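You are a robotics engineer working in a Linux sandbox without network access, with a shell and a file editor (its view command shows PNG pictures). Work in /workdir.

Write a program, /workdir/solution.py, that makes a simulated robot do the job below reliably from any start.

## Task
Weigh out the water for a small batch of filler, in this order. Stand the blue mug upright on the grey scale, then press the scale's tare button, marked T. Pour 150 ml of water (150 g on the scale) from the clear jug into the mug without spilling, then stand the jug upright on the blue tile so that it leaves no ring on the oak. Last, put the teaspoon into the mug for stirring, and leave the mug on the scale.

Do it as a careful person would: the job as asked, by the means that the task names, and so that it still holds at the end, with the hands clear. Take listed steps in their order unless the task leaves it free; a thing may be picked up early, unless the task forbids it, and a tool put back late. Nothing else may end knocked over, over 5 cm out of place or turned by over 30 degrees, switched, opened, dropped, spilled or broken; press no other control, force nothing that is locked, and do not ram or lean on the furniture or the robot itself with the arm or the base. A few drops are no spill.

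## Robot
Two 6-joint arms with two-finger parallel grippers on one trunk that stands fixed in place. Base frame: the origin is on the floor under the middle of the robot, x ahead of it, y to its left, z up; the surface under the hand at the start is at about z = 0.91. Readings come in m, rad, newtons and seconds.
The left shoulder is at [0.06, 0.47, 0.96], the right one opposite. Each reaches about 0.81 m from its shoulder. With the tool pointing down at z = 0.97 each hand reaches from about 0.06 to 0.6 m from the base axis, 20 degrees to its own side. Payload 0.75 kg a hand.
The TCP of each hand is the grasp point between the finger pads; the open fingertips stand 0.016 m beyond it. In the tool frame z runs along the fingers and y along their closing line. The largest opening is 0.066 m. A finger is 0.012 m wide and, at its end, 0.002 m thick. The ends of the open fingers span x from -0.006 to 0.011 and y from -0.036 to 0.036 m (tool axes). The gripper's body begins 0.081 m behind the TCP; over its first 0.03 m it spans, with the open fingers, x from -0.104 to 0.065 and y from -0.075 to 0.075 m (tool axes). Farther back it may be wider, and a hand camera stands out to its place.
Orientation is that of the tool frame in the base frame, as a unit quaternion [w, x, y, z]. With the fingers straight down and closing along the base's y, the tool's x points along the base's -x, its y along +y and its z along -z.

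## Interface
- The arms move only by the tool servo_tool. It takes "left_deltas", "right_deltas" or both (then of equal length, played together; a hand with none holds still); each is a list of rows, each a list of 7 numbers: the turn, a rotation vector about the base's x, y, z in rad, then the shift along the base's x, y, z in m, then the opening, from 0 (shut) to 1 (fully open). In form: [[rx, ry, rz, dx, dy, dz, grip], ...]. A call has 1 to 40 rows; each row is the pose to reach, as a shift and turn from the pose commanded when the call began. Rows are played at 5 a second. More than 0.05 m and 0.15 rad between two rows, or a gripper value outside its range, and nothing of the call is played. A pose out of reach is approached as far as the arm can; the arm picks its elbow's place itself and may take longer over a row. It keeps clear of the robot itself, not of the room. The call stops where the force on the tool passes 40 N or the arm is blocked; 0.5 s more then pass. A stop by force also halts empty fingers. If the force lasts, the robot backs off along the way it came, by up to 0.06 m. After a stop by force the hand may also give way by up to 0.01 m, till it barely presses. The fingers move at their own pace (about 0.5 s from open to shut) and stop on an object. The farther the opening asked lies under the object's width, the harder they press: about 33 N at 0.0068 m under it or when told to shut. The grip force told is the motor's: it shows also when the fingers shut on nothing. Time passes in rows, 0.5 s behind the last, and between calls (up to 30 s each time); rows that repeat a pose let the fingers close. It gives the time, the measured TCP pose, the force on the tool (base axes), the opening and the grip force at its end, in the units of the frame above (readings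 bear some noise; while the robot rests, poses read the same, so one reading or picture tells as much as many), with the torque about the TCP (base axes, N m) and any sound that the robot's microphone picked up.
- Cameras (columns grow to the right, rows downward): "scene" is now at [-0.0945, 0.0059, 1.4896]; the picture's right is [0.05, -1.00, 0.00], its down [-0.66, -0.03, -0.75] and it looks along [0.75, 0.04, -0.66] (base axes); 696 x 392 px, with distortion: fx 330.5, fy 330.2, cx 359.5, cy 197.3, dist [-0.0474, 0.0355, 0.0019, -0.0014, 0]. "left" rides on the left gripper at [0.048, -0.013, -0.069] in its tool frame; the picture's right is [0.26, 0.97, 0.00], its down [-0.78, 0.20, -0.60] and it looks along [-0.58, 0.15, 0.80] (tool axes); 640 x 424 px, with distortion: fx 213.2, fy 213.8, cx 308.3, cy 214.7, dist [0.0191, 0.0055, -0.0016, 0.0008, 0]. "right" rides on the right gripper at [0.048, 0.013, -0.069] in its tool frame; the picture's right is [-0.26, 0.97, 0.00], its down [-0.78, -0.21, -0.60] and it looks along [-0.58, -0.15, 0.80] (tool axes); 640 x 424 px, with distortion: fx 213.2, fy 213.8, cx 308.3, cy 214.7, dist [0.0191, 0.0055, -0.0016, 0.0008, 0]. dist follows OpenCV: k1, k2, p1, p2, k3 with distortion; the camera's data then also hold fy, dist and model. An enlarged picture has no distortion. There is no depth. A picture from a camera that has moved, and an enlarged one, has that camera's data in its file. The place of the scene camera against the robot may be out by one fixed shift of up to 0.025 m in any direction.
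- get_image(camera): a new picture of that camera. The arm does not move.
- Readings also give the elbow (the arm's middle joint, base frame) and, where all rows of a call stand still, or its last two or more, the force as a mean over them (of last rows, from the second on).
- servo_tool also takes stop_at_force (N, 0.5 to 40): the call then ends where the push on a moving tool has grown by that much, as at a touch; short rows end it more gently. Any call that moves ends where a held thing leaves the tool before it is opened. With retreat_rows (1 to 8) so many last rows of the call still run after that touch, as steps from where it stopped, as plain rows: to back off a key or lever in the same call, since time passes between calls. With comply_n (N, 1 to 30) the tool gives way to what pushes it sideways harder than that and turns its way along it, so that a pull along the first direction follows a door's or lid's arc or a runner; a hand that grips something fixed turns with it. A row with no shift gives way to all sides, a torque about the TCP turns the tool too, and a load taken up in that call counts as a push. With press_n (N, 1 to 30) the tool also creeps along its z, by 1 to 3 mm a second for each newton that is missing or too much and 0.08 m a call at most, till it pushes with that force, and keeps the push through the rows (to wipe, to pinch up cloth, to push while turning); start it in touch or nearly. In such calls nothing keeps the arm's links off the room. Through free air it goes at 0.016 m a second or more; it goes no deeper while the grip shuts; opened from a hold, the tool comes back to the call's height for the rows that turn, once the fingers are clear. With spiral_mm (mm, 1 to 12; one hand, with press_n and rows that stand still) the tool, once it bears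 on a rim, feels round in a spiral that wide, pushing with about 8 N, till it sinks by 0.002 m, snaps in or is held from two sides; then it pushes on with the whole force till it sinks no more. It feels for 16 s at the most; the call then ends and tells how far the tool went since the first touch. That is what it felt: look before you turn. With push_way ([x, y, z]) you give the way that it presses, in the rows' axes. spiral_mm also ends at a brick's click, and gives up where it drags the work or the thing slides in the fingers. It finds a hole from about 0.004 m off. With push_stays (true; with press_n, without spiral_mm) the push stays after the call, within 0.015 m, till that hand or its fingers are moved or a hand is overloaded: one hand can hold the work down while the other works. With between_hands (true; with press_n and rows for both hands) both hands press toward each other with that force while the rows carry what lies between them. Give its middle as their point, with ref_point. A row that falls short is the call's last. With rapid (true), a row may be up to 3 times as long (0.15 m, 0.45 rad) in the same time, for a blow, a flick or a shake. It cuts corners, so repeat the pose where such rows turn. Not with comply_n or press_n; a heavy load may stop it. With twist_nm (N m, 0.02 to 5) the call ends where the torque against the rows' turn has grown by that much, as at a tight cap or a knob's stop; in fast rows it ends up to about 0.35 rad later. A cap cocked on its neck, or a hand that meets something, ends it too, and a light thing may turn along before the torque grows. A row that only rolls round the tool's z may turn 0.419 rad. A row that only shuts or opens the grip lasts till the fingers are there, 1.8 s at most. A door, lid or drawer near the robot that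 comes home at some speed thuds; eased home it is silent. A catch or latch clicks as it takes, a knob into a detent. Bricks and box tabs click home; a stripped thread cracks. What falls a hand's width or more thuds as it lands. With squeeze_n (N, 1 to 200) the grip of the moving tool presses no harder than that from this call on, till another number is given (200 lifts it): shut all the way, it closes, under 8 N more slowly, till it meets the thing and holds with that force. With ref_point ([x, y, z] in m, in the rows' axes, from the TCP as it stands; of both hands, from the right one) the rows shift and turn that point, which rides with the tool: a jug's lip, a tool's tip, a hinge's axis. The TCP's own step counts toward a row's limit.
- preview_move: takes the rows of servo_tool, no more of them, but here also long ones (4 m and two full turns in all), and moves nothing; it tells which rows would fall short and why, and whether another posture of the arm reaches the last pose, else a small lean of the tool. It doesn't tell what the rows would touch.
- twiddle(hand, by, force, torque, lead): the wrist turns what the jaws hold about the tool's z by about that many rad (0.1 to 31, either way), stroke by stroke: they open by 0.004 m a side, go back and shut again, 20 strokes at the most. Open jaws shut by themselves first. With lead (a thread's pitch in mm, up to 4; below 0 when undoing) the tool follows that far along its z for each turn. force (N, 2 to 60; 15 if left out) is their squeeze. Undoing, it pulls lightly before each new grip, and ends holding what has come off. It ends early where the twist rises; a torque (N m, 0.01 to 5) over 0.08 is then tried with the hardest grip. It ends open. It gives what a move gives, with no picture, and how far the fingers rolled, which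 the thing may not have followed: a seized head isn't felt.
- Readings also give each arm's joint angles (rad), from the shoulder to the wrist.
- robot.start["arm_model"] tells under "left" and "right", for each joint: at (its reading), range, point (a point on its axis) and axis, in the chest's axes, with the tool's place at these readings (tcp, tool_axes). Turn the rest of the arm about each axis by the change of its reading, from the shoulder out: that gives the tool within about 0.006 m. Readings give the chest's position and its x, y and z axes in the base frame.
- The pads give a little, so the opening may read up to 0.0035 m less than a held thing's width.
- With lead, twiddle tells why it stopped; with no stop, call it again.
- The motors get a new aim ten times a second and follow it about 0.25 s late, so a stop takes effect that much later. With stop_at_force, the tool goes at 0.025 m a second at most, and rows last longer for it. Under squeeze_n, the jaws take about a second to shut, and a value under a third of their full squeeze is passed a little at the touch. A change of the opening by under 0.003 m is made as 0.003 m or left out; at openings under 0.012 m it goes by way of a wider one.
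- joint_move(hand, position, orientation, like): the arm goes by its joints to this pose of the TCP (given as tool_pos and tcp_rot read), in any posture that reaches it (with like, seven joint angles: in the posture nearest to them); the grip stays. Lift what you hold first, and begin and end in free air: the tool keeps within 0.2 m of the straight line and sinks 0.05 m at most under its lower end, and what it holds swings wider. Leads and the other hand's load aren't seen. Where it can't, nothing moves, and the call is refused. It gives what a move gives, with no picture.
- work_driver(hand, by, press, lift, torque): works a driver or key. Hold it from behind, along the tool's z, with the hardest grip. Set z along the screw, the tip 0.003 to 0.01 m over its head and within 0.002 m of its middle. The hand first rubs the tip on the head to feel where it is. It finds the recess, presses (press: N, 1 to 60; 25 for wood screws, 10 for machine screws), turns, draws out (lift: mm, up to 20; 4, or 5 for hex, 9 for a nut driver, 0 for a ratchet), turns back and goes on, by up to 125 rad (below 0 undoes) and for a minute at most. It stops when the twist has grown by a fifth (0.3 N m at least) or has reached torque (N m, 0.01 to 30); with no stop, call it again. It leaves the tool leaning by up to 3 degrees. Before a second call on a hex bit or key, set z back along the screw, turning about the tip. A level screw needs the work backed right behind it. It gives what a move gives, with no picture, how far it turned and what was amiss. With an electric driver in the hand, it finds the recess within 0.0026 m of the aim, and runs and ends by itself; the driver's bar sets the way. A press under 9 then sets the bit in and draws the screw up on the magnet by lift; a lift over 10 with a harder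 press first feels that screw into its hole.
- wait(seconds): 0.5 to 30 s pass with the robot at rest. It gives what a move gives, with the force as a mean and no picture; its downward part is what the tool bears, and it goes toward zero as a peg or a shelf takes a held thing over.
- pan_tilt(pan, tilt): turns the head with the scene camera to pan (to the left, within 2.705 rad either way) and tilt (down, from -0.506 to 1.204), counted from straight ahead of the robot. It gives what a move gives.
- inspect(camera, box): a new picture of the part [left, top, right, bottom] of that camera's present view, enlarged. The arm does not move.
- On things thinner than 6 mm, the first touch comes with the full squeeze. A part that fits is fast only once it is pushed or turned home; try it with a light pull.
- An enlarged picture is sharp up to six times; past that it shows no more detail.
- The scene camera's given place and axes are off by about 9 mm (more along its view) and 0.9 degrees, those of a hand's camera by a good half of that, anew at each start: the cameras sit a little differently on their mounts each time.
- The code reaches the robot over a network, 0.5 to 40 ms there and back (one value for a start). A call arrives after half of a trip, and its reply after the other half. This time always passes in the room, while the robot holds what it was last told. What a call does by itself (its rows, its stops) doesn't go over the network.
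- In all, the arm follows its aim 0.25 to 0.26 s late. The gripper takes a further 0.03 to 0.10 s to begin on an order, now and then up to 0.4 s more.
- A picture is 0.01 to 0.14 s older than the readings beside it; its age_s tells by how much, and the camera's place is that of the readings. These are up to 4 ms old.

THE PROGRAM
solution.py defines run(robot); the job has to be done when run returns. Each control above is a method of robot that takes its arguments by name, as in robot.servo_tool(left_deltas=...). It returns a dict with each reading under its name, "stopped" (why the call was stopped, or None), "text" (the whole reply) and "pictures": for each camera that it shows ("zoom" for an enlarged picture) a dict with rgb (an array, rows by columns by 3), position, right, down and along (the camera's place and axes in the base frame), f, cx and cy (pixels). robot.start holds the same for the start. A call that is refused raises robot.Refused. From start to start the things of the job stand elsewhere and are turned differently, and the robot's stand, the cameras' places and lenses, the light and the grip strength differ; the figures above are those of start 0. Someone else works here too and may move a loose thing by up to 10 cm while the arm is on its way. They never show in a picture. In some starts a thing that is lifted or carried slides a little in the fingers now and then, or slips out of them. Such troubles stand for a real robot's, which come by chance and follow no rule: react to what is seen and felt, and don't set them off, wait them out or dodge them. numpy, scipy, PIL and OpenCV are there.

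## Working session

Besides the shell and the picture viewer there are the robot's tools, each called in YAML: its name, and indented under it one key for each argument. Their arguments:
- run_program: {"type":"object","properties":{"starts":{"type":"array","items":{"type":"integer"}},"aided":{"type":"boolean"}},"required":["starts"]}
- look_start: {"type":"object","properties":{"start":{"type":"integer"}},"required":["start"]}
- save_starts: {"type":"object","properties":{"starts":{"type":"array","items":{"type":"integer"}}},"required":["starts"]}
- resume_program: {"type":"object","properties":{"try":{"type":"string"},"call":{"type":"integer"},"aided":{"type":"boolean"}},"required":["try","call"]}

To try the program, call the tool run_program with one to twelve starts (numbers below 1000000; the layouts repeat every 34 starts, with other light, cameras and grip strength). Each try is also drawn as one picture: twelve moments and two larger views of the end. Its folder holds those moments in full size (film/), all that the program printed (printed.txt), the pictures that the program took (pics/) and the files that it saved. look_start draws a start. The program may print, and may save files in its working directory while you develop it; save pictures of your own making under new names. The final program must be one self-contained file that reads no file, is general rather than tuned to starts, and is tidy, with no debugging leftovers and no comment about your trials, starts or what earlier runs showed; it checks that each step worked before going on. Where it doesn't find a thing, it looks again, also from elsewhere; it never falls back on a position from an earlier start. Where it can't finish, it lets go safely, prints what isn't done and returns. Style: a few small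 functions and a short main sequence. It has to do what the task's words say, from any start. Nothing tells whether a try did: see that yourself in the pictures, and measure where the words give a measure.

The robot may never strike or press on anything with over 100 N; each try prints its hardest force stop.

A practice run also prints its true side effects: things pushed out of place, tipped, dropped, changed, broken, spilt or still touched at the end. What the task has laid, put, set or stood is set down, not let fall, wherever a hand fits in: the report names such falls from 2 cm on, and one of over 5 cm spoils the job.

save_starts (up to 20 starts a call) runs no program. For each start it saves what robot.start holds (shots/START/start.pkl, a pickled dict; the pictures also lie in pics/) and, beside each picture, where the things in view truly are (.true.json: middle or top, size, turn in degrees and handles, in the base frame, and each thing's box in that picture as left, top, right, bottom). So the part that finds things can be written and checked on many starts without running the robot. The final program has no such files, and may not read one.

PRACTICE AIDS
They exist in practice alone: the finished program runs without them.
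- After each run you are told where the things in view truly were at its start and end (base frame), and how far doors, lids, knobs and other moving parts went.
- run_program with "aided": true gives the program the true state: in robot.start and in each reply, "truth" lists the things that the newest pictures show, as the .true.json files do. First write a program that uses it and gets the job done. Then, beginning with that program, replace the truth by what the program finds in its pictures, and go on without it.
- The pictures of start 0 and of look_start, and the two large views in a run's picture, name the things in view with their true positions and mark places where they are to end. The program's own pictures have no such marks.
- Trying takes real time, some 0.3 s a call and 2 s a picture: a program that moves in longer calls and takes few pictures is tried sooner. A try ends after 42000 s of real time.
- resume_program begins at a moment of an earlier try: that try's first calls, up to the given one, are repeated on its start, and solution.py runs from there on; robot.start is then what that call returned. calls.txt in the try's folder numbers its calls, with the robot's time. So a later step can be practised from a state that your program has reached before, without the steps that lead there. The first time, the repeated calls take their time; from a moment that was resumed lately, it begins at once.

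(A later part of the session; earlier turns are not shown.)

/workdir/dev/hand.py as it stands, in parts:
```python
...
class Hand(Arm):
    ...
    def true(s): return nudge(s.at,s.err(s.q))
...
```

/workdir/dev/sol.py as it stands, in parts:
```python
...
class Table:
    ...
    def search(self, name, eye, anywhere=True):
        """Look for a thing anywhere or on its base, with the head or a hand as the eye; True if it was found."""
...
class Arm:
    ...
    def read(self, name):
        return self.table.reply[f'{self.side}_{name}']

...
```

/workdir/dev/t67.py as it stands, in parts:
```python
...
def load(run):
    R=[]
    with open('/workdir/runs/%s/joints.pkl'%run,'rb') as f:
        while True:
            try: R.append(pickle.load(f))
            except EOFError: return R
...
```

View /tmp/m.png

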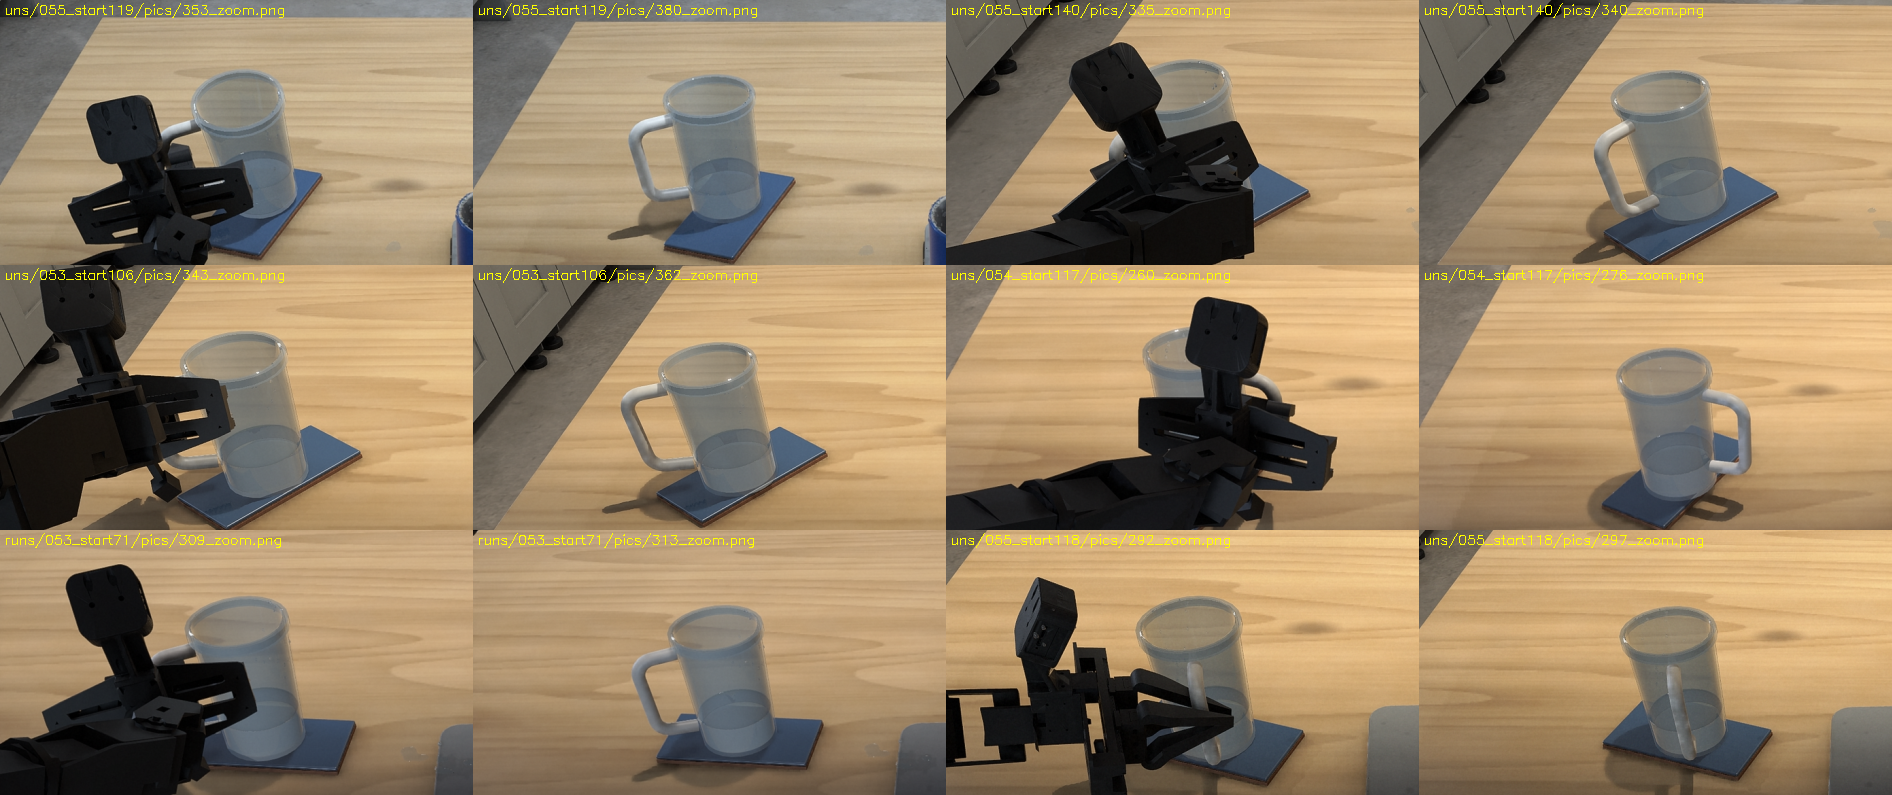

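```bash
cd /workdir && ls shots | head -3; python - <<'E'
import json,glob
f=sorted(glob.glob('shots/*/pics/000_scene.true.json'))[0]
d=json.load(open(f)); d=d if isinstance(d,list) else d.get('things',d)
for t in d:
    if 'jug' in str(t.get('name')) or 'mug' in str(t.get('name')): print(t)
E
ls runs/055_start119/film; for s in 119 140; do sed -n '/>> stream/,/STEP stand the jug/p' runs/055_start$s/log.txt | grep -E "read_display|servo|wait" | awk '/read_display/{printf "%s ",$4} /servo/{printf "[%s %s] ",$3,$(NF-1)}' | cut -c1-1400; echo; done
```

```text
0
1
10
{'name': 'mug', 'centre': [0.447, -0.3, 0.957], 'size': [0.116, 0.078, 0.095], 'yaw': 163.0, 'tilt': 0, 'foot_top_z': [0.91, 1.005], 'handles': [[0.396, -0.284, 0.965]], 'box': [487, 185, 534, 238]}
{'name': 'gauging jug', 'centre': [0.391, 0.188, 0.97], 'size': [0.124, 0.078, 0.12], 'yaw': -172.0, 'tilt': 0, 'foot_top_z': [0.91, 1.03], 'handles': [[0.338, 0.181, 0.978]], 'box': [266, 185, 310, 253]}
00_0s.png
01_33s.png
02_70s.png
03_84s.png
04_111s.png
05_152s.png
06_194s.png
07_246s.png
08_289s.png
09_343s.png
10_435s.png
11_460s.png
[t276.6 t34] 0 [t277.4 t35] 0 [t278.2 t37] 0 [t279.0 t38] 0 [t279.8 t39] 0 [t280.6 t41] 0 [t281.3 t42] 0 [t282.1 t44] 0 [t282.8 t45] 0 [t283.6 t47] 0 [t284.4 t48] 0 [t285.1 t50] 0 [t285.9 t51] 0 [t286.7 t53] 0 [t287.4 t54] 0 [t288.3 t56] 0 [t289.1 t57] 0 [t289.9 t59] 6 [t290.6 t61] 19 [t291.6 t62] 36 [t292.6 t64] 49 [t293.4 t65] 60 [t294.1 t67] 72 [t295.0 t68] 86 [t295.8 t69] 99 [t296.7 t71] 113 [t297.5 t72] 124 [t298.3 t73] 136 [t299.9 t62] 146 [t303.1 t52] [t304.2 t43] [t305.4 t33] [t306.6 t24] [t307.7 t14] [t308.9 t5] [t309.8 t2] [t315.5 -9.5]] 

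[t256.9 t35] 0 [t257.7 t36] 0 [t258.5 t38] [t259.3 t37] 0 [t260.3 t39] [t261.0 t38] 0 [t261.9 t40] 0 [t262.7 t42] 0 [t263.6 t43] 0 [t264.4 t45] 0 [t265.2 t46] 0 [t266.0 t47] 0 [t266.8 t49] 0 [t267.6 t50] 0 [t268.4 t52] 0 [t269.2 t53] 0 [t270.0 t55] 0 [t270.8 t56] 0 [t271.6 t58] 0 [t272.6 t59] 12 [t273.4 t60] 22 [t274.2 t62] 34 [t275.1 t63] 47 [t275.9 t65] 59 [t276.9 t67] 76 [t277.8 t68] 87 [t278.6 t69] 100 [t279.4 t71] 113 [t280.2 t72] 126 [t281.0 t74] 139 [t282.4 t62] 149 [t285.7 t52] [t286.9 t43] [t288.4 t33] [t289.6 t24] [t290.9 t15] [t292.0 t6] [t293.2 t3] 
```

```bash
cd /workdir && for r in 055_start119 054_start17; do sed -n '/STEP stand the jug/,$p' runs/$r/log.txt | sed -n '1,/update jug/p' | grep -v -E "get_image|register  " | cut -c1-120 | tail -42; done
```

```text
318 servo_tool t327.7 l n2 p[ 732.2  275.5 1007.2] F[ 4.3 -1.3  3.9] w8.8 H[ 24 -74  -6] t12 f921
319 servo_tool t328.6 l n1 p[ 731.2  275.7 1006.5] F[16.  -8.  -8.6] w8.8 H[ 23 -74  -6] t12 f920
320 servo_tool t329.3 l n1 p[ 731.4  276.5 1008.9] F[ -1.4   0.3 -10.7] w8.8 H[ 24 -73  -5] t12 f923
321 servo_tool t330.2 l n2 p[ 731.2  275.9 1001.2] F[ 4.8 -1.3  3.1] w8.8 H[ 25 -73  -5] t12 f914
322 servo_tool t330.9 l n1 p[730.8 276.1 997.2] F[ 4.  -1.7  3.9] w8.8 H[ 25 -74  -5] t12 f910
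323 servo_tool t331.7 l n1 p[730.6 276.5 996.7] F[ 5.  -2.3  4.8] w8.8 H[ 25 -74  -6] t12 f910
   -- descend [ -0.3   0.9   2.1  -9.6 -11.9   0.6]
324 inspect scene
325 servo_tool t332.9 l n3 p[ 731.7  277.1 1007.2] F[ -2.2  -0.9 -10.2] w8.8 H[ 24 -74  -5] t12 f921
326 servo_tool t333.6 l n1 p[ 731.8  277.2 1012.8] F[ -1.9   0.6 -10.6] w8.8 H[ 25 -74  -5] t12 f927
327 servo_tool t334.7 l n3 p[ 728.5  276.6 1012.2] F[-20.   11.8   1.3] w8.8 H[ 23 -73  -6] t12 f926
328 servo_tool t335.4 l n1 p[ 726.8  276.9 1012.3] F[-20.4  12.4  -0.2] w8.8 H[ 22 -73  -6] t12 f927
329 servo_tool t336.2 l n1 p[ 727.   276.8 1004.4] F[ 4.3 -1.7  4. ] w8.8 H[ 22 -73  -6] t12 f919
330 servo_tool t336.9 l n1 p[ 726.7  276.4 1000.5] F[ 4.1 -1.8  3.3] w8.8 H[ 22 -73  -6] t12 f914
331 servo_tool t337.6 l n1 p[726.9 276.8 998. ] F[ 3.2 -0.6  4.3] w8.8 H[ 22 -73  -7] t12 f912
332 servo_tool t338.4 l n1 p[726.1 277.5 997.3] F[ 5.7 -1.7  5.6] w8.8 H[ 22 -72  -7] t13 f911
   -- descend [  0.3   1.2  -1.9 -10.7 -15.2   1.6]
333 inspect scene
334 servo_tool t339.5 l n3 p[ 726.9  278.4 1007.8] F[-2.2  1.1 -9.9] w8.7 H[ 22 -72  -7] t13 f922
335 servo_tool t340.3 l n1 p[ 727.   278.4 1011.8] F[-1.2  0.5 -9.9] w8.7 H[ 22 -73  -6] t13 f926
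336 servo_tool t341.4 l n3 p[ 725.5  274.9 1011.3] F[-19.9  12.4  -0.1] w8.7 H[ 22 -71  -7] t10 f928
337 servo_tool t342.6 l n3 p[ 724.1  272.  1008.8] F[-22.2  13.9  -0.7] w8.7 H[ 21 -70  -7] t7 f928
338 servo_tool t343.5 l n1 p[ 722.5  272.4 1006.5] F[19.2 -9.2 -7.3] w8.7 H[ 20 -71  -7] t7 f926
339 servo_tool t344.2 l n1 p[ 723.9  271.4 1012.7] F[-0.8  0.7 -8.6] w8.7 H[ 20 -70  -7] t8 f933
340 servo_tool t345.0 l n1 p[ 722.5  270.7 1011. ] F[ 23.5 -13.1  -6. ] w8.7 H[ 21 -71  -6] t7 f931
341 servo_tool t345.7 l n1 p[ 723.5  272.8 1011.2] F[ 25.3 -15.6  -5.3] w8.7 H[ 20 -71  -7] t8 f931
342 servo_tool t346.6 l n1 p[ 723.2  274.2 1006. ] F[0.2 0.  3.3] w8.7 H[ 21 -70  -6] t8 f925
343 servo_tool t347.3 l n1 p[ 723.4  274.3 1002. ] F[ 4.9 -2.3  3.2] w8.7 H[ 21 -71  -6] t8 f921
344 servo_tool t348.1 l n1 p[722.8 275.  997.5] F[0.6 0.6 3.2] w8.7 H[ 22 -71  -6] t7 f916
345 servo_tool t348.9 l n1 p[723.1 274.9 994.4] F[ 2.9 -0.5  4.3] w8.7 H[ 22 -71  -7] t8 f913
346 servo_tool t349.6 l n1 p[723.3 275.  993.9] F[ 2.7 -0.9  6.4] w8.8 H[ 21 -71  -6] t8 f912
   -- descend [  1.    3.   -2.9  -3.1 -14.7   5.7]
   >> release
347 servo_tool t350.3 l n1 p[722.7 275.3 991.3] F[15.1 -9.6 -1.4] w33.8
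348 servo_tool t352.4 l n8 p[653.2 252.5 997.1] F[ 18.3 -11.8  -5. ] w33.8
349 servo_tool t359.8 l n34 p[ 295.8  485.7 1183.8] F[-0.9  1.  -9.4] w33.8
350 inspect scene
   -- match jug 0.49
   -- locate jug (777 218 918 y120 t0) 0.62
351 inspect scene
   -- locate jug (776 218 918 y120 t0) 0.61
   -- update jug True (776 218 918 y120 t0)
   -- match tile None
330 inspect scene
   -- register ['jug'] n70 [  2.1   1.6  -0.6 -15.1  24.4 -59.3]
   -- register ['jug'] n69 [   1.5    1.1   -0.3   22.9 -216.8  -33. ]
   -- register ['jug'] n63 [  -3.4   -1.     1.6   60.5 -382.4   68.4]
   -- register ['jug'] n49 [  1.8   2.7  -0.7 -61.7 -45.3 -18.3]
   -- track 6 (772 185 939 y119 t1) ERR [-6.   0.8  7.5] yaw 118 tilt 1
332 servo_tool t351.8 l n3 p[ 737.5  273.6 1002.5] F[-18.2  10.6  -0.1] w8.3 H[ 17 -69   2] t1 f929
333 servo_tool t352.6 l n1 p[737.8 273.9 992.8] F[ 4.4 -1.   3.2] w8.3 H[ 17 -69   1] t1 f919
334 servo_tool t353.3 l n1 p[737.8 273.5 991.5] F[ 8.5 -4.6  6. ] w8.3 H[ 17 -69   1] t1 f917
335 servo_tool t354.0 l n1 p[738.1 273.6 991.4] F[ 6.7 -4.7  6.6] w8.3 H[ 17 -70   2] t1 f917
336 servo_tool t354.7 l n1 p[738.3 274.4 991.2] F[12.3 -6.1  9.3] w8.3 H[ 18 -70   1] t1 f917
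   -- descend [  2.3   2.1   3.9  -8.2 -25.2   0.7]
337 inspect scene
338 servo_tool t355.9 l n3 p[ 739.8  276.2 1002.3] F[-0.1  0.3 -9.4] w8.3 H[ 17 -69   1] t1 f928
339 servo_tool t356.6 l n1 p[ 739.5  276.3 1007.4] F[-1.2  0.9 -9.4] w8.3 H[ 16 -69   1] t1 f934
340 servo_tool t357.8 l n3 p[ 738.9  275.3 1006. ] F[ 23.8 -12.4  -5. ] w8.3 H[ 17 -70   1] t5 f928
341 servo_tool t358.5 l n1 p[ 738.3  273.4 1007.4] F[ 26.3 -11.1  -4.7] w8.3 H[ 17 -71   1] t5 f929
342 servo_tool t359.2 l n1 p[738.5 273.9 999.9] F[ 3.6 -2.3  3.2] w8.3 H[ 18 -70   0] t5 f921
343 servo_tool t359.9 l n1 p[738.8 273.8 994.8] F[ 4.  -2.6  3.8] w8.3 H[ 18 -71   1] t5 f916
344 servo_tool t360.7 l n1 p[738.9 273.8 994.3] F[ 3.7 -1.2  4. ] w8.3 H[ 19 -71   1] t5 f915
   -- descend [  1.6   0.5   1.8  -3.3 -13.3   1.8]
345 inspect scene
346 servo_tool t361.8 l n3 p[ 739.9  274.3 1006.7] F[  0.3   0.3 -10. ] w8.3 H[ 17 -71   0] t6 f928
347 servo_tool t362.5 l n1 p[ 739.9  274.7 1012.6] F[ 2.6 -2.4 -9.6] w8.3 H[ 17 -70   0] t6 f934
348 servo_tool t363.7 l n3 p[ 741.4  275.6 1011.5] F[ 24.5 -12.5  -5.3] w8.3 H[ 18 -72   1] t5 f933
349 servo_tool t364.5 l n1 p[ 741.3  275.2 1011.3] F[ 23.7 -12.1  -6.2] w8.3 H[ 19 -72   1] t5 f933
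350 servo_tool t365.2 l n1 p[ 741.6  274.8 1005.2] F[ 3.6 -1.6  3.3] w8.3 H[ 19 -73   2] t5 f925
351 servo_tool t365.9 l n1 p[742.1 273.9 999.5] F[1.5 1.  3.2] w8.3 H[ 19 -72   2] t5 f920
352 servo_tool t366.6 l n1 p[741.3 273.4 996.5] F[ 3.5 -0.9  4.1] w8.3 H[ 19 -72   1] t5 f916
353 servo_tool t367.3 l n1 p[741.7 272.7 995.5] F[ 3.2 -1.2  5. ] w8.3 H[ 20 -72   1] t5 f915
   -- descend [  0.5  -3.   -1.1  -8.1 -16.4  -4.9]
   >> release
354 servo_tool t368.5 l n1 p[741.6 272.7 995.1] F[11.  -4.5  0.4] w34.3
355 servo_tool t370.7 l n8 p[ 667.7  264.2 1011. ] F[18.6 -9.3 -4.1] w34.3
356 servo_tool t377.4 l n31 p[ 290.2  510.7 1182. ] F[-0.7 -1.8 -9.7] w34.3
357 inspect scene
   -- match jug 0.37
   -- locate jug (794 189 918 y107 t0) 0.62
358 inspect scene
   -- locate jug (794 189 918 y107 t0) 0.66
   -- update jug True (794 189 918 y107 t0)
```

```bash
cd /workdir && sed -n '/STEP stand the jug/,$p' runs/055_start119/log.txt | sed -n '1,30p' | grep -v -E "get_image" | cut -c1-120; echo; grep -h -E "track" runs/05[345]_*/log.txt | sed -E 's/.*track ([0-9]+) \((.*) y(.*) t([0-9]+)\) ERR (\[.*\]) yaw (.*) tilt (.*)/\1 \4 \7 \5/' | awk '{d=$2-$3; if(d<0)d=-d; h[d]++} END{for(k=0;k<20;k++) if(h[k]) print k,h[k]}' | tr '\n' ';'
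```

```text
   == STEP stand the jug on the tile wall 2693 cpu 42
   CHECKPOINT stand_jug 302
303 inspect scene
   -- match tile None
   -- update tile True (761 211 910 y163 t0)
   >> set_down tile
304 servo_tool t316.9 l n3 p[ 653.8  146.1 1006.4] F[-18.2  15.5  -1.4] w8.8 H[ 22 -73  -5] t3 f930
305 servo_tool t318.3 l n3 p[ 693.6  166.3 1006.1] F[-22.2  16.8  -0.6] w8.8 H[ 22 -72  -6] t3 f931
306 servo_tool t319.4 l n3 p[ 712.6  201.4 1012.1] F[ 25.8 -18.5  -4.4] w8.8 H[ 21 -72  -5] t2 f937
307 servo_tool t320.5 l n3 p[ 725.6  244.1 1013.9] F[ 24.9 -15.1  -5.2] w8.7 H[ 22 -71  -4] t2 f938
308 servo_tool t321.7 l n2 p[ 733.9  273.7 1013.2] F[ 23.8 -12.8  -5.5] w8.8 H[ 23 -72  -4] t2 f937
309 servo_tool t322.4 l n1 p[ 733.6  273.1 1009. ] F[ 4.  -2.4  3.2] w8.8 H[ 24 -72  -4] t2 f932
310 servo_tool t323.1 l n1 p[ 734.2  273.6 1003.6] F[-19.4  10.3   0.2] w8.8 H[ 23 -72  -4] t2 f926
311 inspect scene
   -- register  n0 [0. 0. 0. 0. 0. 0.]
   -- match tile 0.97
   -- register  n0 [0. 0. 0. 0. 0. 0.]
314 inspect scene
   -- register ['jug'] n41 [ -5.6  -1.9  -7.4 -40.1  15.2 -40.9]
   -- register ['jug'] n40 [  -5.4   -1.9   -7.4    5.1 -224.3  -21.8]
   -- register ['jug'] n57 [   1.3   -1.1   -8.4   89.9 -277.7   31. ]
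   -- register ['jug'] n51 [   1.8   -1.    -6.  -137.5  111.1    4.5]
   -- track 24 (748 209 927 y115 t12) ERR [ 0.8  3.8 -1.6] yaw 113 tilt 2
316 servo_tool t326.1 l n3 p[ 733.3  275.9 1017.1] F[ 4.  -0.6  4.4] w8.8 H[ 24 -73  -5] t9 f933
317 servo_tool t326.8 l n1 p[ 732.1  276.  1012.8] F[ 4.5 -1.7  3. ] w8.8 H[ 24 -74  -6] t11 f927
318 servo_tool t327.7 l n2 p[ 732.2  275.5 1007.2] F[ 4.3 -1.3  3.9] w8.8 H[ 24 -74  -6] t12 f921
319 servo_tool t328.6 l n1 p[ 731.2  275.7 1006.5] F[16.  -8.  -8.6] w8.8 H[ 23 -74  -6] t12 f920

0 123;1 172;2 64;3 8;4 11;5 2;8 1;10 1;11 1;13 1;
```

```bash
cd /workdir && cat > dev/t84.py <<'E'
import sys,glob,re; import numpy as np
for run in sorted(glob.glob('runs/05[12345]_start*')+glob.glob('runs/04[789]_start*')):
    try: L=open(run+'/log.txt').read().split('\n')
    except: continue
    regs=[]; w=wl=None; ws=[]
    for l in L:
        m=re.search(r' w(\S+) H',l)
        if m: w=float(m.group(1)); ws.append(w)
        if '>> take' in l: ws=[]
        m=re.search(r"register \['(\w+)'\] n(\d+) \[(.*)\]",l)
        if m: regs.append((m.group(1),int(m.group(2)),np.array(m.group(3).split(),float)))
        m=re.search(r'track (\d+) \(.* t(\d+)\) ERR (\[.*\]) yaw (\S+) tilt (\d+)',l)
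        if m and len(regs)>=4:
            regs=regs[-4:]; most,win=22,-1
            for k,r in enumerate(regs):
                if r[1]>most: most,win=1.15*r[1],k
            err=abs(int(m.group(2))-int(m.group(5)))
            if win>0 or err>3 or int(m.group(1))>15: print(run[5:],regs[0][0],[r[1] for r in regs],'win',win,'moved',m.group(1),'tilt',m.group(2),m.group(5),m.group(3),'dw %.1f'%(np.ptp(ws) if ws else -1),'BAD' if err>3 else '')
            ws=ws[-1:]; regs=[]
E
python dev/t84.py
```

```text
047_start14 jug [77, 87, 89, 0] win 2 moved 2 tilt 1 0 [-1.  -0.2 -1.1] dw 0.0 
048_start46 jug [49, 57, 56, 48] win 1 moved 7 tilt 2 2 [-0.8  0.7  3.4] dw 0.0 
053_start10 mug [60, 84, 83, 0] win 1 moved 6 tilt 1 1 [-3.8 -3.5  3.4] dw 0.0 
053_start106 mug [69, 70, 81, 63] win 2 moved 4 tilt 2 2 [-6.4 -0.8  1.7] dw 0.0 
053_start106 jug [26, 22, 20, 25] win 0 moved 19 tilt 4 5 [-2.5 -1.7  0.1] dw 0.0 
053_start106 jug [48, 64, 39, 34] win 1 moved 11 tilt 2 1 [-12.3  -6.    9.1] dw 0.3 
053_start13 jug [45, 53, 53, 47] win 1 moved 10 tilt 3 3 [-3.3  2.2  1.2] dw 0.1 
053_start17 jug [68, 65, 78, 0] win 0 moved 10 tilt 11 6 [-0.8 -2.2 -7.2] dw 0.0 BAD
053_start17 jug [89, 87, 90, 49] win 0 moved 12 tilt 37 33 [-2.1 -2.8 -3. ] dw 0.0 BAD
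053_start19 jug [46, 46, 61, 0] win 2 moved 4 tilt 1 3 [ 2.  -0.4 -1.1] dw 0.0 
053_start37 mug [92, 95, 97, 97] win 0 moved 67 tilt 28 30 [ 1.9 -1.9 -0.8] dw 1.5 
053_start37 mug [84, 86, 77, 63] win 0 moved 19 tilt 0 2 [ 6.1 -4.7 -5.4] dw 0.0 
053_start37 mug [74, 84, 86, 46] win 2 moved 3 tilt 0 2 [-2.  -1.8  1.6] dw 0.0 
053_start43 mug [68, 69, 80, 60] win 2 moved 6 tilt 2 1 [-2.2 -2.9  1. ] dw 0.0 
053_start43 jug [84, 88, 89, 51] win 0 moved 23 tilt 11 11 [-1.3 -0.9 -0.6] dw 0.0 
053_start69 mug [55, 58, 63, 60] win 0 moved 29 tilt 17 16 [-0.1 -5.6  2.5] dw 4.4 
053_start69 mug [89, 92, 91, 89] win 0 moved 48 tilt 21 21 [-4.9 -0.5  5.4] dw 2.0 
053_start69 mug [100, 100, 109, 105] win 0 moved 31 tilt 10 12 [ 1.1 -3.7  0.8] dw 0.0 
053_start69 jug [64, 68, 68, 50] win 0 moved 16 tilt 7 5 [-5.6  1.6  3.2] dw 0.0 
053_start69 jug [54, 50, 47, 40] win 0 moved 17 tilt 29 31 [-0.9  0.5  0. ] dw 0.4 
053_start69 jug [57, 63, 59, 45] win 0 moved 17 tilt 5 4 [ 2.2  3.  -0.5] dw 0.0 
054_start108 mug [71, 71, 84, 0] win 2 moved 7 tilt 3 1 [-0.5 -1.1  3. ] dw 0.0 
054_start108 jug [59, 59, 53, 45] win 0 moved 20 tilt 8 16 [-2.9 -3.5 -0.6] dw 0.0 BAD
054_start108 jug [58, 65, 64, 0] win 0 moved 8 tilt 12 16 [-0.3 -3.4 -1.3] dw 0.0 BAD
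054_start108 jug [70, 71, 61, 0] win 0 moved 24 tilt 11 12 [-0.8  1.3 -0.3] dw 0.0 
054_start108 jug [63, 58, 59, 0] win 0 moved 4 tilt 31 27 [ 1.9 -2.4 -3.2] dw 0.0 BAD
054_start110 jug [59, 55, 48, 61] win 0 moved 27 tilt 12 14 [-1.5  0.3  3.5] dw 6.9 
054_start110 jug [56, 61, 54, 48] win 0 moved 10 tilt 6 2 [-3.1 -1.4  1.1] dw 0.0 BAD
054_start111 mug [84, 85, 86, 59] win 0 moved 16 tilt 6 4 [-5.6 -2.9  0.5] dw 0.6 
054_start111 jug [92, 93, 92, 52] win 0 moved 25 tilt 12 11 [-0.5 -0.2 -1.3] dw 0.0 
054_start111 jug [92, 91, 91, 75] win 0 moved 19 tilt 11 10 [-2.8 -2.3  3.1] dw 0.3 
054_start113 jug [58, 67, 67, 0] win 1 moved 9 tilt 6 6 [-4.1  1.8  0.7] dw 0.0 
054_start114 jug [87, 82, 86, 48] win 0 moved 24 tilt 11 12 [-2.6 -0.2 -0.4] dw 0.0 
054_start114 jug [59, 63, 62, 45] win 0 moved 19 tilt 30 30 [-6.6 -1.8  1.4] dw 2.5 
054_start114 jug [53, 47, 62, 48] win 2 moved 8 tilt 3 1 [-2.1  0.1  4.2] dw 0.0 
054_start115 jug [51, 56, 61, 49] win 2 moved 8 tilt 1 1 [-3.1  0.5  1. ] dw 0.1 
054_start117 mug [65, 76, 73, 41] win 1 moved 3 tilt 1 0 [-3.1  0.4  0.6] dw 0.3 
054_start117 jug [68, 72, 63, 40] win 0 moved 20 tilt 9 5 [-1.7 -1.6 -1.1] dw 0.0 BAD
054_start117 jug [41, 33, 33, 0] win 0 moved 20 tilt 7 9 [-3.7  0.4  5.5] dw 0.6 
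054_start117 jug [42, 43, 39, 30] win 0 moved 13 tilt 7 2 [-2.9  6.1  0.2] dw 0.0 BAD
054_start17 jug [55, 75, 53, 0] win 1 moved 10 tilt 4 3 [-7.9  2.7  5.2] dw 0.0 
054_start17 jug [108, 81, 78, 0] win 0 moved 16 tilt 3 2 [-4.4 -1.1  3.2] dw 0.0 
054_start19 jug [79, 72, 74, 44] win 0 moved 17 tilt 5 3 [-2.1  2.1 -0.3] dw 0.0 
054_start19 jug [44, 49, 57, 42] win 2 moved 13 tilt 4 2 [-4.9  1.2  1.5] dw 0.0 
054_start19 jug [45, 44, 45, 41] win 0 moved 4 tilt 1 5 [-6.1  1.2  2.4] dw 0.0 BAD
055_start118 jug [67, 69, 67, 49] win 0 moved 23 tilt 8 8 [1.2 2.2 1.2] dw 0.7 
055_start119 jug [68, 79, 68, 78] win 1 moved 17 tilt 8 4 [-4.6 -0.7  2.2] dw 0.0 BAD
055_start119 jug [65, 82, 59, 0] win 1 moved 13 tilt 5 5 [-3.6  0.4  4.3] dw 0.1 
055_start119 jug [41, 40, 57, 51] win 2 moved 24 tilt 12 2 [ 0.8  3.8 -1.6] dw 0.2 BAD
055_start121 jug [80, 99, 99, 0] win 1 moved 9 tilt 4 3 [-8.2  2.  -1.3] dw 0.0 
055_start121 jug [54, 74, 61, 74] win 1 moved 19 tilt 13 14 [-5.5  2.8  1.6] dw 0.4 
055_start121 jug [44, 48, 58, 47] win 2 moved 10 tilt 3 5 [1.4 2.2 0.2] dw 0.7 
055_start138 mug [112, 109, 111, 114] win 0 moved 29 tilt 10 11 [-1.7 -1.9 -0.2] dw 0.0 
055_start139 jug [77, 91, 98, 45] win 1 moved 12 tilt 4 2 [1.  0.7 0.1] dw 0.0 
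055_start139 jug [60, 48, 49, 42] win 0 moved 10 tilt 5 1 [-2.1  0.7 -0. ] dw 0.0 BAD
055_start140 mug [77, 102, 87, 60] win 1 moved 10 tilt 5 3 [-5.2 -0.9  0.7] dw 0.4 
055_start142 jug [67, 63, 60, 51] win 0 moved 24 tilt 11 12 [-0.3  2.  -1.8] dw 0.0 
055_start142 jug [75, 66, 52, 0] win 0 moved 11 tilt 16 12 [-0.2  2.2 -5. ] dw 0.0 BAD
055_start142 jug [59, 57, 57, 0] win 0 moved 5 tilt 0 4 [-0.3 -1.1  1.6] dw 0.0 BAD
055_start142 jug [83, 85, 68, 0] win 0 moved 5 tilt 31 27 [ 0.1 -2.4 -3.1] dw 0.0 BAD
055_start143 jug [78, 91, 97, 0] win 1 moved 4 tilt 2 3 [-0.3  1.4 -0.7] dw 0.0 
055_start143 jug [58, 63, 68, 36] win 2 moved 15 tilt 6 6 [ 1.4 -3.2 -1.1] dw 0.2 
055_start143 jug [61, 78, 84, 0] win 1 moved 4 tilt 0 1 [-0.5  2.3  0.3] dw 0.0 
055_start144 jug [80, 89, 59, 0] win 0 moved 22 tilt 3 2 [ 0.8  1.1 -1. ] dw 0.0 
```

```bash
cd /workdir && wc -l parts/*.py && cat parts/p7.py
```

```text
  118 parts/p1.py
  218 parts/p2.py
  248 parts/p3.py
  186 parts/p4.py
  301 parts/p5.py
  252 parts/p6.py
  408 parts/p7.py
 1731 total


# ------------------------------------------------------------------------------------- handling

def look_round(arm):
    """Bring a free hand to two views of the table and yield at each."""
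    side = np.sign(SHOULDER[arm.side][1])
    ahead = outward(arm, arm.table.things.get('scale', flat(0.55, 0, 0)))
    arm.opening = WIDEST
    for swing in (0.0, 0.5 * side):
        arm.travel(tool(put(flat(*SHOULDER[arm.side][:2], ahead - swing / 2), [0.42, 0, 0.225]), ahead + swing, 1.15), 0.02)
        yield arm.look()


def seek(table, name):
    """Look for a thing near its last place, else anywhere, else with the hands' cameras; True if it was found."""
    if name in table.things and table.update(name) or table.search(name, table):
        return True
    for arm in table.arms:
        if not arm.load:
            found = any(table.search(name, arm) for _ in look_round(arm))
            arm.park()
            if found:
                return True
    return False


def find(table, name):
    if not seek(table, name):
        raise Trouble(f'the {name} was not found')


def confirm(arm, name):
    """With the hand close to a thing, make sure that it is still where the map has it."""
    pose = arm.table.things[name]
    views = [arm.table.zoom(hull_of(name, pose, 0.045), name), arm.look()]
    clear = views[:1] if arm.load in RADIUS else views
    shares = [(view, share) for view in clear for share in [match(view, name, pose)] if share is not None]
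    faint = shares and np.mean([share for _, share in shares + shares[:1]]) < 0.3
    if faint or any(share < 0.55 and strayed(view, name, pose, share) for view, share in shares[:1]):
        raise Trouble(f'the {name} is no longer where it was')
    return views


def take(arm, name, grasp):
    """Close in on a thing, grip it and lift it."""
    things, pose = arm.table.things, arm.table.things[name] @ grasp.pose
    arm.opening, arm.climb = grasp.opening, grasp.climb
    arm.travel(hover(arm, pose))
    views = confirm(arm, name)
    if name in HANDLE:
        turned = spin(views, name, things[name], 0.09)
        if abs(gap(things[name], turned)[5]) > 0.16:
            things[name] = turned
            raise Trouble(f'the handle of the {name} points elsewhere')
    arm.follow([backed(pose, 0.035, arm.climb)], 0.01)
    confirm(arm, name)
    if name == 'spoon':
        arm.descend(pose)
        arm.relax()
        arm.grip(grasp.opening)
    else:
        arm.follow([pose], 0.01)
    confirm(arm, name)
    arm.grip(0)
    if not 0.001 < arm.width() < 0.018:
        arm.grip(grasp.opening)
        raise Trouble(f'the {arm.side} hand has missed the {name}')
    arm.home = things.pop(name)
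    arm.load, arm.hold = name, inv(grasp.pose) if name == 'spoon' else inv(arm.pose()) @ arm.home
    arm.hoist()
    if name in RADIUS and (arm.pose() @ arm.hold)[2, 2] < np.cos(0.4):
        raise Slid(f'the {name} hangs askew in the {arm.side} hand')


def release(arm, opening):
    arm.load = None
    arm.relax()
    arm.grip(opening)
    arm.follow([backed(arm.pose(), 0.075, arm.climb)], 0.01, 0.03)
    arm.climb = 1


def set_down(arm, place, support=None, within=None):
    """Stand the load at a place and let go; given a distance within, set it again where it is farther off."""
    table, name = arm.table, arm.load
    arm.travel(shift(z=0.02) @ place @ inv(arm.hold))
    if support:
        confirm(arm, support)
    if arm.track() > 0.012:
        arm.travel(shift(z=0.02) @ place @ inv(arm.hold))
    for again in (True, True, False):
        arm.descend(place @ inv(arm.hold))
        if not (again and within) or abs((arm.pose() @ arm.hold)[2, 3] - place[2, 3]) > 0.008:
            break
        view = table.zoom(hull_of(name, place, 0.04))
        seen, share = refine(view, name, place, [0.006, 0.006, 0, 0.04, 0.04, 0.05], [7, 4, 3, 2, 2])
        if share < 0.4 or size((seen - place)[:2, 3]) < within:
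            break
        arm.hold = inv(arm.pose()) @ seen
        arm.relax()
        arm.follow([shift(z=0.016) @ arm.pose()], 0.008, 0.006)
    table.things[name] = place
    release(arm, 0.034)


def bring_round(table, name, grasp):
    """Set a thing down again so that it is handier for this grasp; a vessel is lifted by its rim."""
    for arm in sorted(table.arms, key=lambda arm: size(table.things[name][:3, 3] - SHOULDER[arm.side])):
        places = handy_places(arm, name, grasp)
        change = gap(table.things[name], places[0][0])
        if size(change[:3]) < 0.02 and size(change[3:]) < 0.3:
            return

        def turnings(arm, hold):
            return islice((entry for entry in placings(name, places, 'table', arm, hold) if entry[0] > 0.002), 6)

        plan = top(grips([arm], name, ['rim', 'far rim'] if name in RADIUS else ['stem'], [turnings]))[2]
        if plan:
            take(arm, name, plan[1])
            set_down(arm, best(turnings(arm, arm.hold), f'turn the {name}'))
            arm.park()
            return find(table, name)


def fetch(table, name, kinds, uses):
    """Get a thing into a hand, held in one of these ways so that it can be put to these uses. Gives the arm."""
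    for arm in table.arms:
        if arm.load == name:
            return arm
    find(table, name)
    options, ways = list(grips(table.arms, name, kinds, uses)), grasps(name, kinds[0])
    for enough, (grasp, _) in ((0.01, ways[0]), (0.002, ways[len(ways) // 2])):
        if max(margin for margin, _, _ in options) < enough and not (name == 'jug' and table.wet):
            bring_round(table, name, grasp)
            options = list(grips(table.arms, name, kinds, uses))
    arm, grasp = best(options, f'take the {name}')
    take(arm, name, grasp)
    return arm


def read_scale(table, eyes, clearness=0.78):
    """The grams on the display, read by the first eye that can; that eye is put first."""
    scale, cameras = table.things['scale'], []
    for eye in list(eyes):
        view = eye.zoom(display_corners(scale, 0.016), finest=2500)
        share, grams = read_display(view, scale)
        if share > clearness and grams > table.grams - 8:
            eyes.sort(key=lambda other: other is not eye)
            return grams
        cameras.append(view.camera[:3, 3])
    table.blind_spots += cameras
    raise Trouble("the scale can't be read")


def watch(arm, busy):
    """Bring a free hand to where its camera sees the display well, clear of these balls. Gives the reading."""
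    arm.opening = WIDEST
    for clearness in (0.88, 0.86, 0.83, 0.78):
        arm.travel(best(lookouts(arm, busy), 'see the display'), 0.02)
        arm.look()
        with suppress(Trouble):
            return read_scale(arm.table, [arm], clearness)
    raise Trouble("the scale can't be read")


def weigh(table):
    """Read the scale while both hands are free and parked, by a hand's camera if the head can't."""
    with suppress(Trouble):
        return read_scale(table, [table])
    arm = max(table.arms, key=lambda arm: sum(top(lookouts(arm, arm.other().balls()))[:2]))
    grams = watch(arm, arm.other().balls())
    arm.park()
    return grams


def stream(arm, pose_at, tilt, eyes):
    """Tilt the jug on steadily and tip it back just in time. Gives the steepest tilt.

    The flow is kept brisk to the end, since a slow one runs down the outside of the jug.
    """
    table, before, pause = arm.table, arm.table.grams, np.inf
    pace = np.clip((TARGET - before) / 15, 0.5, 1)
    try:
        while pause > 0.92:
            tilt += pace * TILT_STEP
            if tilt > 1.6:
                raise Trouble('the jug has run dry')
            arm.play([arm.joints_for(pose_at(tilt))])
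            if pause == np.inf:
                arm.settle(0.005)
            table.grams = read_scale(table, eyes)
            if table.grams > before + 1:
                pause = ((TARGET - table.grams) / pace - AFTERFLOW) / EBB
        time.sleep(max(pause, 0))
    finally:
        if arm.load:
            arm.play([arm.joints_for(pose_at(tilt - back)) for back in (0.11, 0.2)])
    return tilt


# ---------------------------------------------------------------------------------------- steps

def survey(table):
    """find the things"""
    for arm in table.arms:
        arm.park()
    table.face()
    for name in ('scale', 'mug', 'jug', 'tile'):
        find(table, name)
        if name in ('scale', 'tile') and table.views:
            table.level()
    table.search('cup', table)
    table.search('spoon', table)
    for arm in table.arms:
        list(look_round(arm))
        arm.park()


def stand_mug(table):
    """stand the mug on the scale"""
    find(table, 'scale')
    if not stands_on(table, 'mug'):
        settings = partial(placings, 'mug', scale_places(table), 'scale')
        arm = fetch(table, 'mug', ['handle', 'rim'], [settings])
        set_down(arm, best(settings(arm, arm.hold), 'reach the scale'), 'scale')
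        arm.park()
    if not stands_on(table, 'mug'):
        raise Trouble('the mug is not on the scale')


def stands_on(table, name, inset=0.029):
    """True if a vessel's middle lies over its base, at least this far from the edge."""
    find(table, name)
    return lies_on(BASE[name], table.things[BASE[name]], table.things[name][:3, 3], inset)


def tare(table):
    """tare the scale"""
    stand_mug(table)
    for push in (2.5, 5, 9):
        arm, pose = best(presses(table.arms, table.things), 'press the tare button')
        arm.opening = 0
        arm.travel(backed(pose, 0.05))
        confirm(arm, 'scale')
        arm.follow([shift(z=0.014) @ pose])
        confirm(arm, 'scale')
        arm.descend(pose, push)
        arm.follow([shift(z=0.02) @ pose, backed(pose, 0.07)], within=0.03)
        arm.park()
        if weigh(table) == 0:
            return
    raise Trouble('the scale does not show zero')


def pour(table):
    """pour the water"""
    find(table, 'mug')
    arm = fetch(table, 'jug', ['loop'], [pours, tile_places])
    find(table, 'mug')
    way, lip, busy = best(watched_pours(arm), 'pour')
    eyes, steepest = [table, arm], 0.6

    def pose_at(tilt):
        return pouring(arm, way, lip, tilt) @ inv(arm.hold)

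    if busy is not None:
        watch(arm.other(), busy)
        eyes.insert(0, arm.other())
    arm.travel(pose_at(0))
    confirm(arm, 'mug')
    arm.check_hold()
    try:
        arm.follow([pose_at(tilt) for tilt in (0.2, 0.4, 0.55)], 0.012)
        table.grams, table.wet = read_scale(table, eyes), True
        while table.grams < TARGET - 5:
            arm.check_hold()
            arm.follow([pose_at(max(steepest - 0.12, 0.6))], 0.012, 0.003)
            steepest = stream(arm, pose_at, max(steepest - 0.1, 0.6), eyes)
            table.reply = table.robot.wait(seconds=1.5)
            table.grams = read_scale(table, eyes)
    finally:
        if arm.load:
            tilt = np.arccos(min((arm.pose() @ arm.hold)[2, 2], 1))
            arm.follow([pose_at(tilt * k) for k in (0.8, 0.6, 0.4, 0.2, 0)], within=0.01)
    if busy is not None:
        arm.other().park()


def stand_jug(table):
    """stand the jug on the tile"""
    find(table, 'tile')
    allowance = np.zeros(2)
    for _ in range(3):
        if 'jug' in table.things and stands_on(table, 'jug', 0.0325):
            return
        arm = fetch(table, 'jug', ['loop'], [tile_places])
        place = best(tile_places(arm, arm.hold), 'reach the tile')
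        set_down(arm, shift(*allowance) @ place, 'tile', 0.0025)
        arm.park()
        find(table, 'jug')
        allowance = np.clip(allowance + 0.6 * (place - table.things['jug'])[:2, 3], -0.005, 0.005)
    if not stands_on(table, 'jug'):
        raise Trouble('the jug is not on the tile')


def add_spoon(table):
    """put the teaspoon into the mug"""
    find(table, 'mug')
    if 'spoon' not in table.things and holds_spoon(table):
        return
    arm = fetch(table, 'spoon', ['stem'], [dips])
    pose = best(dips(arm, arm.hold), 'reach into the mug')
    arm.travel(shift(z=0.11) @ pose)
    confirm(arm, 'mug')
    try:
        for height in (0.11, 0.085, 0.06, 0.03):
            arm.follow([shift(z=height) @ pose], 0.008, 0.004)
    except Trouble:
        arm.follow([shift(z=0.11) @ pose], 0.01, 0.02)
        raise
    with suppress(Stopped):
        for height in (0.014, 0):
            arm.follow([shift(z=height) @ pose], 0.008, 0.004)
    release(arm, 0.024)
    arm.park()
    if not (stands_on(table, 'mug') and holds_spoon(table)):
        raise Trouble('the spoon is not in the mug')


def holds_spoon(table):
    """True if the scale bears the spoon, and not on its bare plate."""
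    return weigh(table) > table.grams + 15 and not table.search('spoon', table, anywhere=False)


def put_back(arm):
    """Stand the load where it came from; a wet jug goes on the tile.

    A vessel that has swung so far that the hand would have to point upward is left to rock onto its foot.
    """
    table, name = arm.table, arm.load
    arm.track()
    arm.hoist()
    if name == 'jug' and table.wet:
        set_down(arm, best(tile_places(arm, arm.hold), 'reach the tile'), 'tile', 0.0025)
    else:
        lean = max(np.arcsin((arm.home @ inv(arm.hold))[2, 2]) - 0.05, 0)
        set_down(arm, arm.home @ shift(-0.036) @ rot('y', -lean) @ shift(0.036))
        table.things[name] = arm.home


def recover(table, trouble):
    """Put back what is held, but for a wet jug that sits firmly, clear the hands away and map the table anew."""
    for arm in table.arms:
        if arm.load and (isinstance(trouble, Slid) or not (arm.load == 'jug' and table.wet)):
            put_back(arm)
        elif not arm.load and arm.pose()[2, 3] < TABLE + 0.2:
            release(arm, max(arm.opening, 0.03))
        if not arm.load:
            arm.park()
    for name in list(table.things):
        if not table.update(name):
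            table.search(name, table)


def let_go(arm):
    """Put down what is still held, in its place if there is a way and else right below, and clear the hand away."""
    for _ in range(2):
        with suppress(Exception):
            if arm.load:
                put_back(arm)
    with suppress(Exception):
        if arm.load:
            arm.descend(shift(z=-arm.headroom()) @ arm.pose())
    with suppress(Exception):
        if arm.load or arm.pose()[2, 3] < TABLE + 0.2:
            release(arm, 0.034)
        arm.park()


def attempt(step, table):
    """Try a step a few times; True once it is done."""
    last = None
    for _ in range(8):
        try:
            if last:
                recover(table, last)
            step(table)
            return True
        except Exception as trouble:
            print(f'Trying to {step.__doc__}: {trouble}.')
            last = trouble
    return False


def run(robot):
    table = Table(robot)
    for side in ('left', 'right'):
        Arm(robot, side, table)
    steps = [survey, stand_mug, tare, pour, stand_jug, add_spoon]
    while steps and attempt(steps[0], table):
        del steps[0]
    if steps:
        for arm in table.arms:
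            let_go(arm)
        print('Not done:', '; '.join(step.__doc__ for step in steps))
    else:
        print(f'Done, with {table.grams} g of water in the mug.')
```

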